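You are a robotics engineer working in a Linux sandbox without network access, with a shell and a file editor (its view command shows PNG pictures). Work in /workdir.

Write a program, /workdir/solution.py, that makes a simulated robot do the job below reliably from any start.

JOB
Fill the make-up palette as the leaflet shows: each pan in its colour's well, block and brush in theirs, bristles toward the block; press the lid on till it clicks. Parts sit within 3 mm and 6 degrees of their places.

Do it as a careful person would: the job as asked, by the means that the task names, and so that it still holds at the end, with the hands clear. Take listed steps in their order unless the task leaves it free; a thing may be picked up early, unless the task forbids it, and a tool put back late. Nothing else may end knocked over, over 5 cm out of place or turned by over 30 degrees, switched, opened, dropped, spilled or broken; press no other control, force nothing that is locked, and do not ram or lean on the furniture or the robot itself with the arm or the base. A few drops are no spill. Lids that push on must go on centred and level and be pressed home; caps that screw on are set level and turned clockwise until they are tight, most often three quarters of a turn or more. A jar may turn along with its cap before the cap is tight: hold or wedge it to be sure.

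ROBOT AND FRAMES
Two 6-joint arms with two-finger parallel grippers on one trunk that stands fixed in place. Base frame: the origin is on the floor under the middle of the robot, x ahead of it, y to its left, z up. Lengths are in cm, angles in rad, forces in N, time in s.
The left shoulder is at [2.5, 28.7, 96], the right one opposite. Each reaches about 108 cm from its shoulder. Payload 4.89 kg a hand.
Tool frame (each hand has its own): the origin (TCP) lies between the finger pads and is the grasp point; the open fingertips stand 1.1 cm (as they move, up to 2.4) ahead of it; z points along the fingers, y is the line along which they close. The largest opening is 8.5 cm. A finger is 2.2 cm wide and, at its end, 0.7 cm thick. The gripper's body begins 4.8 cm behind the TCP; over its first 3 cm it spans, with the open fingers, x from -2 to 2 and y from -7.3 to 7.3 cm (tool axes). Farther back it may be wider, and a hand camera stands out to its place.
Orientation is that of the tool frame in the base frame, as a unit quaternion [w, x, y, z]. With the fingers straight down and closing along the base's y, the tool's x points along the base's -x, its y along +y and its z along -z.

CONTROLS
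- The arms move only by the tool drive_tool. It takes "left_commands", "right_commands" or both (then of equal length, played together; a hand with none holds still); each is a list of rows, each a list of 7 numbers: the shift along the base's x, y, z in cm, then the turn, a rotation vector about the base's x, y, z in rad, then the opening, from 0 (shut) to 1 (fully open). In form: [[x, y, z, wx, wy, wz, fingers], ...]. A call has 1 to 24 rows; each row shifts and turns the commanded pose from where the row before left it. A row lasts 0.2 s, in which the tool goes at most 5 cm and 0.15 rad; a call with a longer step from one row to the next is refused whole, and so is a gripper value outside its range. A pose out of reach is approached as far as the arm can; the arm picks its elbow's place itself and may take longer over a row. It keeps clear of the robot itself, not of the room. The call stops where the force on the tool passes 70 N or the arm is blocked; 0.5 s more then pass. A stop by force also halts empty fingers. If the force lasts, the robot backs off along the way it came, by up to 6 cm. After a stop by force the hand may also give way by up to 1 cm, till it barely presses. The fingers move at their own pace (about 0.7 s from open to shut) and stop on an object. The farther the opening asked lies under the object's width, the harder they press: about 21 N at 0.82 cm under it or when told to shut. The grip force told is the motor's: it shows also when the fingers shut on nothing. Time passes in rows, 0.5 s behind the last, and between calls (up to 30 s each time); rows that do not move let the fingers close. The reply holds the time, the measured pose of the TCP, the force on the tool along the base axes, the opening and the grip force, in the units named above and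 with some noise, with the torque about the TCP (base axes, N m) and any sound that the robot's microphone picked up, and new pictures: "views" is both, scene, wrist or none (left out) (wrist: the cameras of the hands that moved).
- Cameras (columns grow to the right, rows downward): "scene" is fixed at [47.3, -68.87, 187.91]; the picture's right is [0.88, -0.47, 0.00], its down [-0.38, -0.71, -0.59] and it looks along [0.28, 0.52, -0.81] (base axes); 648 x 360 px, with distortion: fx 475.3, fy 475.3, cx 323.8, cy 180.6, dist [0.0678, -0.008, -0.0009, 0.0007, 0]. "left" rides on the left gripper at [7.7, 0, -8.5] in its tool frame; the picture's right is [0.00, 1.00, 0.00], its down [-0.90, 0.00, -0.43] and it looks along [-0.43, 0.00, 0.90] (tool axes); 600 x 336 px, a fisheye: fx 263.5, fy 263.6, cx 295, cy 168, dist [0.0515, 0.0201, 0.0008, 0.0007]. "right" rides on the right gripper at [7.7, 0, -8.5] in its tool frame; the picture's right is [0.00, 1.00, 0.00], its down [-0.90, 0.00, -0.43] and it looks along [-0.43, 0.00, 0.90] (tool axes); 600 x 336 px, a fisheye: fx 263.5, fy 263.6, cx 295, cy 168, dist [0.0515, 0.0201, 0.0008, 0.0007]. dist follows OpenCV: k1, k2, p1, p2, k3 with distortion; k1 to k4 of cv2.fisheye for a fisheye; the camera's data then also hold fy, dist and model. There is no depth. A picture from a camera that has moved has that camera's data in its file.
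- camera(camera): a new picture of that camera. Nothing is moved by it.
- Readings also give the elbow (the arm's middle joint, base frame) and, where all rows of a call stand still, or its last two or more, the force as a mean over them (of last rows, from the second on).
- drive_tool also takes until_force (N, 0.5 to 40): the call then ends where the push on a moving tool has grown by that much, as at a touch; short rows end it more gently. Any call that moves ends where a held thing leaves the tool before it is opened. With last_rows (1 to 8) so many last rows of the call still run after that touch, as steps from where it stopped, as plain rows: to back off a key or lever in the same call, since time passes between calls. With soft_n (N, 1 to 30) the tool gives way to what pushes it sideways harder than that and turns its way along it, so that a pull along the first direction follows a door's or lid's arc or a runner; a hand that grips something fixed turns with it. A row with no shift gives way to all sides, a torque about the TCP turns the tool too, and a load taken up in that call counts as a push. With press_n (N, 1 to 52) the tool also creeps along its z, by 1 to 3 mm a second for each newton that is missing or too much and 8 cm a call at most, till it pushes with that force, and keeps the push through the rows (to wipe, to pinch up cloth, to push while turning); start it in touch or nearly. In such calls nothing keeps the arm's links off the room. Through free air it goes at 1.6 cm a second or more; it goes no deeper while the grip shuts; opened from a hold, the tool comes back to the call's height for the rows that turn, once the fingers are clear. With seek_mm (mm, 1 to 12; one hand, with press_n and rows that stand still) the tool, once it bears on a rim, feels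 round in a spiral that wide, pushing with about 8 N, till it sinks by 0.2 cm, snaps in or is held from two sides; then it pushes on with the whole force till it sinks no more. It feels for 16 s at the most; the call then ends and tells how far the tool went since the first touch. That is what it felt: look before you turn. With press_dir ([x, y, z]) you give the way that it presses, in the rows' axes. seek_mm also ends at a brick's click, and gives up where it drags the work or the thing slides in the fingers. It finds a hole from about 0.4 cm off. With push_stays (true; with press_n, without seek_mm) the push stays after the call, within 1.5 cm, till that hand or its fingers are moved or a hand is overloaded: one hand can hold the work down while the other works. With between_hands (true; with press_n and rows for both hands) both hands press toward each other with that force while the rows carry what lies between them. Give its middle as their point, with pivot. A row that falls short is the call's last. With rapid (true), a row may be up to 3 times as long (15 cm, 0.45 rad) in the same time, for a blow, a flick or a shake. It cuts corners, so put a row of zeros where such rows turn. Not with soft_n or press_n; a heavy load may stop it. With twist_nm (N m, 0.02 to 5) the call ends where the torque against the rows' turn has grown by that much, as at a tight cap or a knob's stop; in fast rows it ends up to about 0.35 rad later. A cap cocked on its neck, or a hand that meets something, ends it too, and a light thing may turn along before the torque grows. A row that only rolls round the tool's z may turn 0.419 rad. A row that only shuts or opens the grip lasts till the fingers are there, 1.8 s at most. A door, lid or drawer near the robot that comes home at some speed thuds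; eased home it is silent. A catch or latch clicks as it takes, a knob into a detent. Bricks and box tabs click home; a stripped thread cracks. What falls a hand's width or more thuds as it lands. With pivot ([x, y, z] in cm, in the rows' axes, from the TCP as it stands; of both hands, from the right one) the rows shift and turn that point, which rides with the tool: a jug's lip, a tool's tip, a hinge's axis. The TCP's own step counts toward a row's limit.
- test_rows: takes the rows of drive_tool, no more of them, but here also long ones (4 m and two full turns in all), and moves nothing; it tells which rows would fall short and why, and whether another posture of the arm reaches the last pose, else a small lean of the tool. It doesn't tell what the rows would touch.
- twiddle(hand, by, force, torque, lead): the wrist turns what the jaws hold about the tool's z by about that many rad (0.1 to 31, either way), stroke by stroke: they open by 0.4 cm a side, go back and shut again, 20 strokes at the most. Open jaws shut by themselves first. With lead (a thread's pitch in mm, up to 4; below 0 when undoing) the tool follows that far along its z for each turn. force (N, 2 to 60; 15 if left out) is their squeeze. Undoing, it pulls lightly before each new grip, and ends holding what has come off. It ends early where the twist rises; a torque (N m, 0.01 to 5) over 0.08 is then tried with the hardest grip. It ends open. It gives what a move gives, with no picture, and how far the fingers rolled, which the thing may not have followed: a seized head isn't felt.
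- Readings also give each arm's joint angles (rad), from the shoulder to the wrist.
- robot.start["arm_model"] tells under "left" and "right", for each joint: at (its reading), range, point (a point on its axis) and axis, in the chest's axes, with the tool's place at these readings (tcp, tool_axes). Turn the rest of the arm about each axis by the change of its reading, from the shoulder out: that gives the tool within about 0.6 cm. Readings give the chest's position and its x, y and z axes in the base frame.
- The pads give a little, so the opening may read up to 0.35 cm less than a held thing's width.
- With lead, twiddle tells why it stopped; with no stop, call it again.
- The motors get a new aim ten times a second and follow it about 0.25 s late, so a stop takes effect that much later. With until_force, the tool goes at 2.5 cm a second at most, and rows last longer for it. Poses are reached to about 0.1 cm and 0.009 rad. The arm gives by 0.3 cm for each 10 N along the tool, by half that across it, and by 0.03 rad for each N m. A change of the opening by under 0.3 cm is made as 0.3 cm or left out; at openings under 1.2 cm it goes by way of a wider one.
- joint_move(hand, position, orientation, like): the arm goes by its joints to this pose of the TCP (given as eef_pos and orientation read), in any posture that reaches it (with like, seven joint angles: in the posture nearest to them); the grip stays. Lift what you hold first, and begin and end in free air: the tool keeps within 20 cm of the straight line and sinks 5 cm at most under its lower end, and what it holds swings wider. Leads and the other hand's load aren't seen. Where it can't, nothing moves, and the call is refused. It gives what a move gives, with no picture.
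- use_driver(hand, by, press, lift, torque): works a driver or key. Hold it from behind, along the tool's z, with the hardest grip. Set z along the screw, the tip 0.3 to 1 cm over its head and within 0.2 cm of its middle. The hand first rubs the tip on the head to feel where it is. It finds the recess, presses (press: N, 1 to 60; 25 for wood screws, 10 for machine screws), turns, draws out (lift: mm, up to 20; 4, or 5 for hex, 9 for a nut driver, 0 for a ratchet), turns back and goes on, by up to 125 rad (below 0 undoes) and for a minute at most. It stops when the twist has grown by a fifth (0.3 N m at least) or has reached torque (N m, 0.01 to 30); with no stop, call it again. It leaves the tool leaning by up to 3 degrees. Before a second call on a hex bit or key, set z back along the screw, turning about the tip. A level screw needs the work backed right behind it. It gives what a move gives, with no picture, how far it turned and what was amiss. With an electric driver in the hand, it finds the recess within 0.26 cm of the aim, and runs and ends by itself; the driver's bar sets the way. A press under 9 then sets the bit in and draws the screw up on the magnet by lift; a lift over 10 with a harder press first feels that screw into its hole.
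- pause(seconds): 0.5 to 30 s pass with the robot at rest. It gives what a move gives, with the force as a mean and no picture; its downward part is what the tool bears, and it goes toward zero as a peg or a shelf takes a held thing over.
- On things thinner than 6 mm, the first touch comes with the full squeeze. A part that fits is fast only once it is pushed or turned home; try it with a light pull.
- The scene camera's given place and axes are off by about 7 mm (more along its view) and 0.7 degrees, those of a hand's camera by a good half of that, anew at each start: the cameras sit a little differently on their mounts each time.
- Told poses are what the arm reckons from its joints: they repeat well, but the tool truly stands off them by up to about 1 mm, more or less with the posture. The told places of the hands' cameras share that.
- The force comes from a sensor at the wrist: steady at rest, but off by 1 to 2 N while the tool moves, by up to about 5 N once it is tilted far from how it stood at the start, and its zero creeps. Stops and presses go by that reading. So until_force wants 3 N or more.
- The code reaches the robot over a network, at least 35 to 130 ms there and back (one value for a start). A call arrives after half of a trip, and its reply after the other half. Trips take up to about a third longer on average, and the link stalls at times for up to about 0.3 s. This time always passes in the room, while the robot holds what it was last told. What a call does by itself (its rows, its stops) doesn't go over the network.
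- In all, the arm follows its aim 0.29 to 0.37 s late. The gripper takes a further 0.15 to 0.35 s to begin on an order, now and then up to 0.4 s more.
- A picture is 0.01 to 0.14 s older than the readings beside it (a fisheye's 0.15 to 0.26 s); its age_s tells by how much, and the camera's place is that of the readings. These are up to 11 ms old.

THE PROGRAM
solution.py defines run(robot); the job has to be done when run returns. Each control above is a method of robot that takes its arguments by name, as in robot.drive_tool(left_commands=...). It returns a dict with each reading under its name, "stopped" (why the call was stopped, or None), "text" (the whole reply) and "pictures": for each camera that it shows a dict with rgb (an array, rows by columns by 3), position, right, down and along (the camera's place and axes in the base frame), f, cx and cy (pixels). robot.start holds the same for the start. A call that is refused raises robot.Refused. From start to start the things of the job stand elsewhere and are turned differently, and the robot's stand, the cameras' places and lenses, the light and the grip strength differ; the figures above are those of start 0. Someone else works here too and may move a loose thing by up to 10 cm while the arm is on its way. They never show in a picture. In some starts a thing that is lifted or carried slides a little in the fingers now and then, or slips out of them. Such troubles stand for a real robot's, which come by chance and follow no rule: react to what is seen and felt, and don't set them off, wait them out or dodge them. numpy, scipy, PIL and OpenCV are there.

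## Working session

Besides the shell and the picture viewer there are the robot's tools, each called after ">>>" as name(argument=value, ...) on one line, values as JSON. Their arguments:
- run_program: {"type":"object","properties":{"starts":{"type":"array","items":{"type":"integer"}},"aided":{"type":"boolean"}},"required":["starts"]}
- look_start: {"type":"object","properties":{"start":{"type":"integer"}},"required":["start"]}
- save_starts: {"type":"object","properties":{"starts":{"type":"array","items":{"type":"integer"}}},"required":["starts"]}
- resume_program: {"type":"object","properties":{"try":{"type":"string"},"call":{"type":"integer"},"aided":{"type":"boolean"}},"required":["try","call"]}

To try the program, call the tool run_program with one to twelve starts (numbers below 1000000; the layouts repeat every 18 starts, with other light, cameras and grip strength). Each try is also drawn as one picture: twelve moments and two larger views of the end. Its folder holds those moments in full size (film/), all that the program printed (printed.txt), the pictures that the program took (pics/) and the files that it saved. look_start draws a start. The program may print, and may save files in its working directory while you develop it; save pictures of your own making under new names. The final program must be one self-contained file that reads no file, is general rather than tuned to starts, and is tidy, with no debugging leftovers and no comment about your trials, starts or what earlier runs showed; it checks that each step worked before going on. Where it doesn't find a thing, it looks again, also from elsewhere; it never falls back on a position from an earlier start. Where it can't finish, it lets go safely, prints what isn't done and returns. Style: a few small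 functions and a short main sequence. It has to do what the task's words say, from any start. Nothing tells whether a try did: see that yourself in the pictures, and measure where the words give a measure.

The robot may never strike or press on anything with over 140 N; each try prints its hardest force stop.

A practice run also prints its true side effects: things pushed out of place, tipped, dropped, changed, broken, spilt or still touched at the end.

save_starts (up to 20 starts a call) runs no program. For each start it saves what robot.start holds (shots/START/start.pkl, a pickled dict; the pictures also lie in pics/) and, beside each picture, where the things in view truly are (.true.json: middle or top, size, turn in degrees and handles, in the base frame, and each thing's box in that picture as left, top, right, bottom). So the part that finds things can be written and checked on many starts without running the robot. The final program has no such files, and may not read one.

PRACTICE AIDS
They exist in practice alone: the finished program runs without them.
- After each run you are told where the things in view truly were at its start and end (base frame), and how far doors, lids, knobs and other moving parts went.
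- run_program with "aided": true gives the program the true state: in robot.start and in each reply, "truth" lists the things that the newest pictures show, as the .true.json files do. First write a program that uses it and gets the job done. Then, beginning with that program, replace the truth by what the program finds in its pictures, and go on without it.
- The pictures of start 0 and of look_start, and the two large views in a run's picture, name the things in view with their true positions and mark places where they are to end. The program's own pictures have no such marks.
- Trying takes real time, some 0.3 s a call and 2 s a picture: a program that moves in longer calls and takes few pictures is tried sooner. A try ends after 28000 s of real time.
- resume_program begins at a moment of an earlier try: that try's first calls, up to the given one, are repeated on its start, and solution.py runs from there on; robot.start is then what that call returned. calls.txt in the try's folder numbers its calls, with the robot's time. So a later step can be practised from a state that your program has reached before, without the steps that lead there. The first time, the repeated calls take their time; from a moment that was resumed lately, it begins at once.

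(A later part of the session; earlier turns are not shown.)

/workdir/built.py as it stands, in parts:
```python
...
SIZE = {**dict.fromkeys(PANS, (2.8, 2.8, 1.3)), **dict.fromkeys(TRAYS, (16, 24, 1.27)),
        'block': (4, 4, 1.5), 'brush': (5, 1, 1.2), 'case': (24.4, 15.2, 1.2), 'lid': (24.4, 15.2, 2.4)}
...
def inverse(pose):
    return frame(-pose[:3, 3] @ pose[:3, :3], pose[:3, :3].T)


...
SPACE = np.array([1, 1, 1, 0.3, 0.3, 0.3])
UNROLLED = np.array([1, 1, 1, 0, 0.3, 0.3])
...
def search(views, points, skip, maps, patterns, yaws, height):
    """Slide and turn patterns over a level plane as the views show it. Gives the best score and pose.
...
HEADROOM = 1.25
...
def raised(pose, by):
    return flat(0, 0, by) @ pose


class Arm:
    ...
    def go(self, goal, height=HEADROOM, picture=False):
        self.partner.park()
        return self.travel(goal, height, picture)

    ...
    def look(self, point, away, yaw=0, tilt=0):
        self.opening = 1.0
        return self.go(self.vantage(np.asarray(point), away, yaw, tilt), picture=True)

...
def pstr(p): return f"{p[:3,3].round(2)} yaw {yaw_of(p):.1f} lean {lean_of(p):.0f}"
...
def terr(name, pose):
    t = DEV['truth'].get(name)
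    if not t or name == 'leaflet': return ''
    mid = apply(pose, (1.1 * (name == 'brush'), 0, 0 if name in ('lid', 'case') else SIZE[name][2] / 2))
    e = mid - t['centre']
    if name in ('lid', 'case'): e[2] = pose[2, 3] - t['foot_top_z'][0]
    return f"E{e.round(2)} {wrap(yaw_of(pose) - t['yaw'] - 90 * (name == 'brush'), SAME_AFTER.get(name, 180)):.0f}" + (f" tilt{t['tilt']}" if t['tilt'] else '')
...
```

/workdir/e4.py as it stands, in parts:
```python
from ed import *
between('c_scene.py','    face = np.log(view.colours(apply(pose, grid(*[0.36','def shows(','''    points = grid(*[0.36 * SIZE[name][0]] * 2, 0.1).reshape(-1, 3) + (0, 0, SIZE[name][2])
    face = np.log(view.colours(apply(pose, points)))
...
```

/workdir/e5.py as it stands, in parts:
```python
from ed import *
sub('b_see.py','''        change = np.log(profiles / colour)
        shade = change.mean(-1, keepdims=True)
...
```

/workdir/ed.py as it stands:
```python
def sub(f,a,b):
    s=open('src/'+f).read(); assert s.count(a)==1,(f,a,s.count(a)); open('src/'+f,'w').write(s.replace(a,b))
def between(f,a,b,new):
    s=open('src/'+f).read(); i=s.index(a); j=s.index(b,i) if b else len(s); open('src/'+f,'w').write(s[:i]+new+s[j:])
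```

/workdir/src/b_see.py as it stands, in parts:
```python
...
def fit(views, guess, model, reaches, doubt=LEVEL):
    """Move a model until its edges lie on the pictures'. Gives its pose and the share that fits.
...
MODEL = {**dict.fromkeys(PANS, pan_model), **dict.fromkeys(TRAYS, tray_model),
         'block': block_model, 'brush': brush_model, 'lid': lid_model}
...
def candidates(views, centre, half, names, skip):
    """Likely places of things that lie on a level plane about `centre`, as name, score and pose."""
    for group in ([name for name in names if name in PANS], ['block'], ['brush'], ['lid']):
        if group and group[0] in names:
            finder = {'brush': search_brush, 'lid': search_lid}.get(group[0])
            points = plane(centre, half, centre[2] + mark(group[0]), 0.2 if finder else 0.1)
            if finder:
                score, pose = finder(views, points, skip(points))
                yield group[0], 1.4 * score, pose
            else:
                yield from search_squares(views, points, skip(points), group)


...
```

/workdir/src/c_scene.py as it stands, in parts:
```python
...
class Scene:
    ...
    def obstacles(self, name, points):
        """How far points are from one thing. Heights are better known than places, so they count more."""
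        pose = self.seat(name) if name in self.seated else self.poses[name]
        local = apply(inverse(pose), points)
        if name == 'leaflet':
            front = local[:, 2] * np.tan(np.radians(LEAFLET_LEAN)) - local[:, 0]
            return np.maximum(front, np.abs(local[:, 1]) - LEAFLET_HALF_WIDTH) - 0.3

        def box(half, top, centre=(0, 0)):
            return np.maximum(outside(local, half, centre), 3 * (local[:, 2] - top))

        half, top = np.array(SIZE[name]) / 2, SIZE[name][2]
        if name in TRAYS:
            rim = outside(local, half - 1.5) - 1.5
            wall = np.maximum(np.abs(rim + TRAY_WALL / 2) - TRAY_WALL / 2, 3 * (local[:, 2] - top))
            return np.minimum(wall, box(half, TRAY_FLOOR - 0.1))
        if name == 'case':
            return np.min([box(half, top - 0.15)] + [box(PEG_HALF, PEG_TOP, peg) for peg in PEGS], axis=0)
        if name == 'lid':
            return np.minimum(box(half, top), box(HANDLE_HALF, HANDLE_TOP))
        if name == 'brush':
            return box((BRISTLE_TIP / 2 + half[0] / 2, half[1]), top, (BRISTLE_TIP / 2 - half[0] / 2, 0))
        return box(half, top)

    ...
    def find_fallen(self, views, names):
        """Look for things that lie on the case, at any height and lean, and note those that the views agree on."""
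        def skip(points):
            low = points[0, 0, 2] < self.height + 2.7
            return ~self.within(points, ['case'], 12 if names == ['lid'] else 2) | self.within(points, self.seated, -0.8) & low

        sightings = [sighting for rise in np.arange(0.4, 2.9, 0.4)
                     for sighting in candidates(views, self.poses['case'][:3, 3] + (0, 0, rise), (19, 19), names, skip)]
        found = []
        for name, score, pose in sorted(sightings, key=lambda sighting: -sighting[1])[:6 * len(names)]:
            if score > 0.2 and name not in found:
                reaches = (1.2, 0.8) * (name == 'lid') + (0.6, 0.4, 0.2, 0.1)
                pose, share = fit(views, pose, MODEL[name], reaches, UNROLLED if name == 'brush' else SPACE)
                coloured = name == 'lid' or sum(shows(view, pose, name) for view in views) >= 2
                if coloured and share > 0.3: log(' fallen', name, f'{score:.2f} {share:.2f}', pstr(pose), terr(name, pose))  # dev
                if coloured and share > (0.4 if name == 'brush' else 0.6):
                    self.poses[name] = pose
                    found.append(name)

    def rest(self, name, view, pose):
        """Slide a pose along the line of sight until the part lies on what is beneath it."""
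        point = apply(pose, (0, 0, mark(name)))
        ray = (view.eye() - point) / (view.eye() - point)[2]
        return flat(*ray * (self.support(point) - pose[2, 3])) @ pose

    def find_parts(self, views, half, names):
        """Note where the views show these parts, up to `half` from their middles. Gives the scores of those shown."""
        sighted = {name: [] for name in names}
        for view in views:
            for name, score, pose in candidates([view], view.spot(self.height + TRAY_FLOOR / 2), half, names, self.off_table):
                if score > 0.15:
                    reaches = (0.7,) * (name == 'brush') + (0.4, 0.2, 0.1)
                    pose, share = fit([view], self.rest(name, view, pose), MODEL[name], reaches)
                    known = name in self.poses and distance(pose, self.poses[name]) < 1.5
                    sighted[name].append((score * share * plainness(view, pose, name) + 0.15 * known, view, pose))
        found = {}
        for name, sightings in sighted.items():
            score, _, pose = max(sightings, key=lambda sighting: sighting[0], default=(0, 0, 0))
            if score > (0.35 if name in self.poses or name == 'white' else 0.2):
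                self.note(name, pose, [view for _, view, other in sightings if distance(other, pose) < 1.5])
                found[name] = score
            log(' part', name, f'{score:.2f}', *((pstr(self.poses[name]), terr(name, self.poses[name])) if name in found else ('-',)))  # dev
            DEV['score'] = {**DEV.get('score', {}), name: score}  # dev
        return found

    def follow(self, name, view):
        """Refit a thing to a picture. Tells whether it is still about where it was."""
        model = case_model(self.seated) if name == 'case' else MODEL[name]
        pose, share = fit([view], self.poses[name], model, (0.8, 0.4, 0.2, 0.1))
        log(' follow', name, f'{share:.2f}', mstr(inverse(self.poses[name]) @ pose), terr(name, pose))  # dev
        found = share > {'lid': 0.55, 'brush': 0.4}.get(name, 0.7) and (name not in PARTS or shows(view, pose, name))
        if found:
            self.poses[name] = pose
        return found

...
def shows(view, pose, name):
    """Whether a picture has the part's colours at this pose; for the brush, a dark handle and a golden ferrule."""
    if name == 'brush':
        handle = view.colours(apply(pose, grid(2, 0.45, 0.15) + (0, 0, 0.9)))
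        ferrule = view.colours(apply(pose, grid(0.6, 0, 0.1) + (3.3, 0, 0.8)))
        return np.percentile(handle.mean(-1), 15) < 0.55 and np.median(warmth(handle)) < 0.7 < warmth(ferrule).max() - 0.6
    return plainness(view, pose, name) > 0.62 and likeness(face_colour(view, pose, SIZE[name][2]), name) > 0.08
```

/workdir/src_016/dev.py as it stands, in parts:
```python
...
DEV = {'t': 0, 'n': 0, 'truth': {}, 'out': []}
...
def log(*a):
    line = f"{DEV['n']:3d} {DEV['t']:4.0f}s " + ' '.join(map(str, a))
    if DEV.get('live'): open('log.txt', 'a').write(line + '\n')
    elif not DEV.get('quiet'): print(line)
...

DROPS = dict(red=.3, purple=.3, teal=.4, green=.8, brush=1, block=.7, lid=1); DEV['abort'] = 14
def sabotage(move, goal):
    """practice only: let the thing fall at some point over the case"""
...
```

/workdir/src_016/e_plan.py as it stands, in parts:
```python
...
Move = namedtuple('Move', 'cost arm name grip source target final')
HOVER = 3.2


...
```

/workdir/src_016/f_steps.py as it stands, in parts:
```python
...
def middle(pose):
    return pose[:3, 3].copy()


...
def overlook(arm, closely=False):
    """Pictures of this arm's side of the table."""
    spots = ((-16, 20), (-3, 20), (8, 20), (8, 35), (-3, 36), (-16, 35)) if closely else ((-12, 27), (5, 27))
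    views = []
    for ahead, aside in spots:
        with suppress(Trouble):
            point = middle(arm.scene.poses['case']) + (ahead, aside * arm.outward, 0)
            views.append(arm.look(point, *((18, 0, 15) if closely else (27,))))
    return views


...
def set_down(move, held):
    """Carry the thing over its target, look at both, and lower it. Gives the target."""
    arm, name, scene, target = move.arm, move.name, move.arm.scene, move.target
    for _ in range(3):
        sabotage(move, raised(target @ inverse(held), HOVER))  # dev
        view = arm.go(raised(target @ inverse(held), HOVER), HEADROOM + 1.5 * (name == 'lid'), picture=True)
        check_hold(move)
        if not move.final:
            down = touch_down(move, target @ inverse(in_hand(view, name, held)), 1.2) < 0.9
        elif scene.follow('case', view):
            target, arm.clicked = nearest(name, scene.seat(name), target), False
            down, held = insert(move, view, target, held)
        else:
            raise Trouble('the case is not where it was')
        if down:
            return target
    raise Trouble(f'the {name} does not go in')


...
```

View /workdir/tmp/sheet.png

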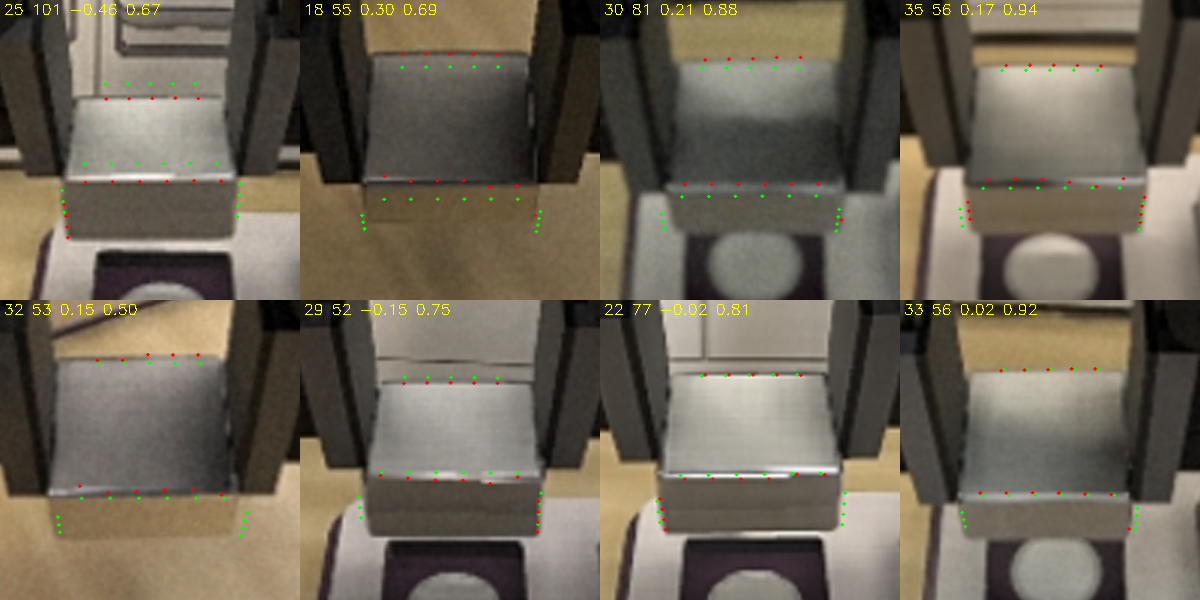

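```bash
cd /workdir; grep -E 'block' runs/016_start33/log.txt | head -12 | cut -c1-150; grep -h ' fallen ' runs/016*/log.txt | awk '{print $4,$5,$6,$0}' | python3 -c "
import sys,re,collections
R=collections.defaultdict(list)
for l in sys.stdin:
    w=l.split(); e=re.search(r'E\[(.*?)\]',l); e=[float(x) for x in e[1].split()] if e else [0,0,0]
    n=w[0] if w[0] in('block','brush','lid') else 'pan'
    R[n,max(map(abs,e))<1].append((float(w[1]),float(w[2])))
for k in sorted(R): print(k,len(R[k]),sorted(R[k],key=lambda x:x[1])[::max(1,len(R[k])//14)])
"; grep -E 'green' runs/016_start22/log.txt | head -8 | cut -c1-150
```

```text
 20   52s  part block 0.73 [102.65  47.86  74.04] yaw -2.0 lean 0 E[-0.05  0.06 -0.01] 0
 85  226s  sits block 0.42 0.58 14.1 [0, 0, 0] [-0.17 -0.   -0.55] [-9.5 10.4 -1. ] E[-10.61 -35.26   0.69] 6
 85  226s  part block 0.73 [102.69  47.86  74.04] yaw -2.9 lean 0 E[-0.01  0.06 -0.01] -1
103  302s  sits block 0.38 0.97 14.1 [0, 0, 0] [-0.23  0.78 -0.53] [-3.  13.8 -1.4] E[-10.6  -35.3    0.69] 6
103  302s  part block 0.26 [95.41  5.98 74.04] yaw -40.9 lean 0 E[ -7.29 -41.82  -0.01] -39
103  302s  fallen block 0.43 0.63 [89.84 26.15 77.21] yaw 6.4 lean 16 E[-12.65 -21.68   3.13] 8
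103  302s MOVE block L-5/6>-26c2.2 relay
105  338s  follow block 0.35 [-0.84  0.17  0.  ] [-0.  0. -1.] E[-13.47 -21.61   3.36] 7
105  338s TROUBLE the block is not where it was
114  362s  sits block 0.48 1.16 5.8 [0, 0, 0] [-0.06  0.73 -0.9 ] [-4.2  4.  -0.6] E[-10.58 -35.31   0.69] 6
114  362s  part block 0.73 [102.65  47.85  74.04] yaw -2.6 lean 0 E[-0.05  0.05 -0.01] -1
124  422s  sits block 0.42 1.11 3.9 [0, 0, 0] [-0.04  0.66 -0.89] [-1.8  3.5 -0.3] E[-10.59 -35.31   0.69] 6
('block', False) 80 [(0.38, 0.32), (0.38, 0.38), (0.41, 0.4), (0.37, 0.43), (0.4, 0.44), (0.41, 0.45), (0.32, 0.47), (0.34, 0.48), (0.41, 0.55), (0.4, 0.57), (0.38, 0.58), (0.38, 0.6), (0.4, 0.62), (0.41, 0.62), (0.41, 0.64), (0.37, 0.65)]
('block', True) 1 [(0.71, 0.95)]
('brush', False) 2 [(0.21, 0.64), (0.23, 0.66)]
('brush', True) 9 [(0.4, 0.6), (0.42, 0.6), (0.4, 0.61), (0.39, 0.62), (0.53, 0.8), (0.34, 0.9), (0.37, 0.9), (0.36, 0.92), (0.47, 0.96)]
('lid', False) 1 [(0.24, 0.83)]
('lid', True) 3 [(0.29, 0.5), (0.34, 0.51), (0.33, 0.52)]
('pan', False) 2 [(0.73, 0.9), (0.69, 0.91)]
('pan', True) 11 [(0.54, 0.86), (0.63, 0.89), (0.56, 0.9), (0.77, 0.92), (0.6, 0.95), (0.75, 0.98), (0.79, 0.98), (0.75, 0.99), (0.63, 1.0), (0.23, 1.0), (0.73, 1.0)]
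 20   54s  part green 0.70 [101.98  -4.44  74.06] yaw 18.4 lean 0 E[ 0.08 -0.14  0.11] 1
 42  143s  sits green 0.70 0.64 21.3 [0, 0, 0] [ 0.38 -0.36 -0.37] [ -9.2 -19.2  -4.8] E[-19.05  35.88   0.81] -14
 42  143s  part green 0.67 [101.98  -4.44  74.06] yaw 19.2 lean 0 E[ 0.08 -0.14  0.11] 2
139  415s  sits green 0.72 0.61 19.9 [0, 0, 0] [ 0.34 -0.36 -0.35] [ -8.7 -17.9  -4.9] E[-18.86  36.28   0.81] -15
139  415s  part green 0.70 [101.96  -4.43  74.06] yaw 17.5 lean 0 E[ 0.06 -0.13  0.11] 1
183  548s  sits green 0.76 0.63 20.6 [0, 0, 0] [ 0.36 -0.37 -0.36] [ -9.4 -18.3  -4.7] E[-18.87  36.29   0.81] -15
183  548s  part green 0.67 [101.96  -4.48  74.06] yaw 17.9 lean 0 E[ 0.06 -0.18  0.11] 1
201  623s  sits green 0.70 0.54 18.3 [0, 0, 0] [ 0.34 -0.33 -0.26] [ -6.7 -17.1  -4.2] E[-18.85  36.26   0.81] -15
```

```bash
cd /workdir; cat > e6.py <<'E'
from ed import *
sub('c_scene.py','''                    reaches = (0.7,) * (name == 'brush') + (0.4, 0.2, 0.1)
                    pose, share = fit([view], self.rest(name, view, pose), MODEL[name], reaches)
''','''                    pose, share = self.refit(name, view, self.rest(name, view, pose))
''')
between('c_scene.py','    def follow(','        log(\' follow\'','''    def refit(self, name, view, pose, load=()):
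        """The better of two fits: one that looks far for the edges and one that doesn't stray to a neighbour's."""
        model = self.model(name, load)
        return max((fit([view], pose, model, reaches) for reaches in ((0.8, 0.4, 0.2, 0.1), (0.35, 0.2, 0.1))),
                   key=lambda result: result[1])

    def follow(self, name, view, load=()):
        """Refit a thing to a picture. Tells whether it is still about where it was."""
        pose, share = self.refit(name, view, self.poses[name], load)
''')
sub('c_scene.py','''    if name == 'brush':
        return 1
''','''    if name == 'brush':
        return float(shows(view, pose, name))
''')
sub('c_scene.py',"share > (0.4 if name == 'brush' else 0.6)","share > {'brush': 0.5, 'lid': 0.45}.get(name, 0.7)")
sub('b_see.py','1.4 * score','2 * score')
sub('f_steps.py','''    spots = ((-16, 20), (-3, 20), (8, 20), (8, 35), (-3, 36), (-16, 35)) if closely else ((-12, 27), (5, 27))
    views = []
    for ahead, aside in spots:
        with suppress(Trouble):
            point = middle(arm.scene.poses['case']) + (ahead, aside * arm.outward, 0)
            views.append(arm.look(point, *((18, 0, 15) if closely else (27,))))
''','''    near = ((8, 20), (8, 35), (-3, 36), (-16, 35), (-16, 20), (-3, 20)) if closely else ()
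    views = []
    for ahead, aside in ((-12, 27), (5, 27)) + near:
        with suppress(Trouble):
            point = middle(arm.scene.poses['case']) + (ahead, aside * arm.outward, 0)
            views.append(arm.look(point, *((18, 0, 15) if (ahead, aside) in near else (27,))))
''')
sub('f_steps.py','''        sabotage(move, raised(target @ inverse(held), HOVER))  # dev
        view = arm.go(raised(target @ inverse(held), HOVER), HEADROOM + 1.5 * (name == 'lid'), picture=True)
''','''        sabotage(move, raised(target @ inverse(held), POISE))  # dev
        view = arm.go(raised(target @ inverse(held), POISE), HEADROOM + 1.5 * (name == 'lid'), picture=True)
''')
sub('f_steps.py',"elif scene.follow('case', view):","elif scene.follow('case', view, [(view.tool @ held, np.add(SIZE[name], 0.3))] * (name != 'lid')):")
sub('e_plan.py','HOVER = 3.2\n','HOVER, POISE = 3.2, 2.0  # how far above a thing the empty hand stops to look, and above its target a held thing\n')
sub('dev.py',"DROPS = dict(red=.3, purple=.3, teal=.4, green=.8, brush=1, block=.7, lid=1); DEV['abort'] = 14","DROPS = {}; DEV['abort'] = 9")
E
python3 e6.py; grep -h ' fallen lid' runs/01*/log.txt | cut -c1-140; cat t14.py; cat mk.py
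```

```text
338 1078s  fallen lid 0.34 0.51 [77.53 13.63 74.97] yaw -88.5 lean 8 E[ 0.33 -0.17  0.97] 2 tilt9
338 1078s  fallen lid 0.33 0.52 [77.53 13.63 74.97] yaw -88.5 lean 8 E[ 0.33 -0.17  0.97] 2 tilt9
338 1078s  fallen lid 0.29 0.50 [77.11 13.76 74.93] yaw -89.4 lean 1 E[-0.09 -0.04  0.93] 1 tilt9
338 1078s  fallen lid 0.24 0.83 [77.63 13.77 75.44] yaw -89.7 lean 9 E[ 0.43 -0.03  1.44] 0 tilt9
from t9 import *
for s in map(int,sys.argv[1:] or range(18)):
    V=data(s); T=truth(V); c=C[s]; sc=Scene(); sc.poses['case']=c['case']; DEV['truth']=T
    S=[mkc(V[k],c) for k in ('sL0','sL1','sR0','sR1')]
    DEV['quiet']=len(sys.argv)!=2; t=time.time()
    sc.find_fixtures(S); sc.find_lid(S); sc.find_parts(S,(20,29),PARTS)
    print(s,f'{time.time()-t:.0f}s',{k:round(float(v),2) for k,v in DEV['score'].items() if v<.5},[(n,terr(n,sc.poses[n]) if n in sc.poses else None) for n in PARTS+['lid'] if n not in sc.poses or distance(sc.poses[n],tpose(T,n))>.75 or abs(sc.poses[n][2,3]-tpose(T,n)[2,3])>.2 or lean_of(sc.poses[n])>1],flush=True)
import sys,glob,re
src='\n\n'.join(open(f).read() for f in sorted(glob.glob('/workdir/src/[a-z]_*.py')))
if 'final' in sys.argv: src=''.join(l for l in src.splitlines(True) if not l.rstrip().endswith('# dev'))
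else: src+='\n\n'+open('/workdir/src/dev.py').read()
compile(src,'solution.py','exec'); open('/workdir/solution.py','w').write(src); print(len(src.splitlines()),'lines')
```

```bash
cd /workdir; cat > e7.py <<'E'
from ed import *
between('c_scene.py','        found = []\n        for name, score, pose in sorted(sightings','    def rest(','''        least = {name: 0.5 if name == 'brush' else 0.68 for name in names}
        for name, score, pose in sorted(sightings, key=lambda sighting: -sighting[1])[:6 * len(names)]:
            if score > 0.2:
                reaches = (1.2, 0.8) * (name == 'lid') + (0.6, 0.4, 0.2, 0.1)
                pose, share = fit(views, pose, MODEL[name], reaches, UNROLLED if name == 'brush' else SPACE)
                coloured = name == 'lid' or sum(shows(view, pose, name) for view in views) >= 2
                if coloured and share > 0.5: log(' fallen', name, f'{score:.2f} {share:.2f}', pstr(pose), terr(name, pose))  # dev
                if coloured and share > least[name]:
                    self.poses[name], least[name] = pose, share

''')
E
python3 e7.py; (python3 t14.py 0 1 2 3 4 5 6 7 8 > tmp/a.txt 2>&1 &) ; python3 t14.py 9 10 11 12 13 14 15 16 17; sleep 15; cat tmp/a.txt
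```

```text
9 24s {} []
10 23s {} []
11 23s {'pink': 0.48} []
12 20s {} [('pink', 'E[ 0.1  -0.37  0.01] 0')]
13 23s {} []
14 20s {'block': 0.23} [('block', 'E[-17.03 -39.53  -0.35] -7')]
15 20s {} []
16 20s {} []
17 20s {} []
0 21s {} []
1 20s {} []
2 19s {'yellow': 0.49} []
3 20s {} []
4 21s {} [('brown', 'E[ 0.15  0.01 -0.06] 2 tilt31')]
5 23s {} [('brown', 'E[0.9  0.63 0.05] 2'), ('white', 'E[0.52 0.8  0.05] 2'), ('pink', 'E[0.4  0.75 0.05] 2'), ('orange', 'E[0.63 0.59 0.05] 1'), ('purple', 'E[0.44 0.61 0.05] 3'), ('green', 'E[0.49 0.96 0.05] 1')]
6 19s {} []
7 20s {} []
8 24s {} []
```

```bash
cd /workdir; grep -E '^ 2[0-9] .* part ' runs/016_start32/log.txt | head -14 | cut -c1-120;  grep -E '^ [23][0-9] .* part ' runs/014_start23/log.txt | head -14 | cut -c1-120; python3 mk.py
```

```text
 20   56s  part black 0.82 [91.84 39.72 74.47] yaw -11.4 lean 0 E[-0.06 -0.08  0.12] 2
 20   56s  part brown 0.75 [ 81.41 -15.04  74.47] yaw -30.9 lean 0 E[-0.09 -0.04  0.12] 2
 20   56s  part beige 0.69 [86.04 39.67 74.47] yaw -1.6 lean 0 E[-0.06 -0.13  0.12] -2
 20   56s  part white 0.83 [ 89.97 -22.22  74.07] yaw 19.3 lean 0 E[-0.03  0.18  0.12] 0
 20   56s  part pink 0.62 [86.02 -9.08 74.47] yaw -8.8 lean 0 E[-0.08  0.12  0.12] 1
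 20   56s  part red 0.77 [91.65 30.97 74.47] yaw 20.8 lean 0 E[-0.05 -0.13  0.12] -0
 20   56s  part orange 0.72 [ 91.89 -15.69  74.47] yaw -3.4 lean 0 E[-0.01  0.11  0.12] 1
 20   56s  part yellow 0.53 [86.45 49.09 74.07] yaw -20.5 lean 0 E[-0.05 -0.01  0.12] 2
 20   56s  part purple 0.71 [80.28 -9.07 74.47] yaw 0.2 lean 0 E[-0.02  0.13  0.12] 1
 20   56s  part blue 0.71 [79.07 35.37 74.47] yaw 41.2 lean 0 E[-0.03 -0.13  0.12] -1
 20   56s  part teal 0.75 [85.85 30.38 74.47] yaw -4.6 lean 0 E[-0.05 -0.12  0.12] -1
 20   56s  part green 0.78 [91.92 -9.05 74.47] yaw 10.1 lean 0 E[0.02 0.15 0.12] -1
 20   56s  part brush 0.71 [ 96.65 -13.23  74.47] yaw 84.2 lean 0 E[-0.04  0.16  0.07] 0
 20   56s  part block 0.62 [96.67 36.4  74.47] yaw 5.6 lean 0 E[-0.13 -0.1   0.12] -0
 33   88s  part black 0.83 [91.33 39.77 74.41] yaw -11.6 lean 0 E[ 0.03 -0.03  0.06] 1
 33   88s  part brown 0.74 [ 80.46 -25.75  74.01] yaw -13.9 lean 0 E[-0.04 -0.05  0.06] 1
 33   88s  part beige 0.68 [86.27 41.42 74.41] yaw 31.4 lean 0 E[-0.03 -0.18  0.06] -1
 33   88s  part white 0.69 [ 85.31 -15.27  74.41] yaw 18.4 lean 0 E[-0.19  0.03  0.06] -1
 33   88s  part pink 0.65 [85.88 -9.25 74.41] yaw -9.6 lean 0 E[-0.22 -0.05  0.06] 0
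 33   88s  part red 0.81 [91.3  33.13 74.41] yaw 8.3 lean 0 E[ 0.1  -0.07  0.06] -1
 33   88s  part orange 0.77 [ 80.23 -16.72  74.41] yaw 19.6 lean 0 E[-0.07 -0.02  0.06] -0
 33   88s  part yellow 0.67 [76.41 48.79 74.01] yaw 2.8 lean 0 E[ 0.11 -0.11  0.06] 1
 33   88s  part purple 0.74 [80.17 -9.17 74.41] yaw -0.5 lean 0 E[-0.13  0.03  0.06] 1
 33   88s  part blue 0.79 [79.68 33.18 74.41] yaw 11.5 lean 0 E[ 0.08 -0.12  0.06] -1
 33   88s  part teal 0.79 [86.21 32.53 74.41] yaw -30.2 lean 0 E[ 0.11 -0.17  0.06] -0
 33   88s  part green 0.81 [91.83 -9.18 74.41] yaw 10.1 lean 0 E[-0.07  0.02  0.06] -1
 33   88s  part brush 0.57 [97.55 -7.7  74.41] yaw -72.8 lean 0 E[-0.13 -0.05  0.01] 0
 33   88s  part block 0.77 [106.98  36.99  74.01] yaw -12.8 lean 0 E[ 0.08 -0.11 -0.04] 0
1521 lines
```

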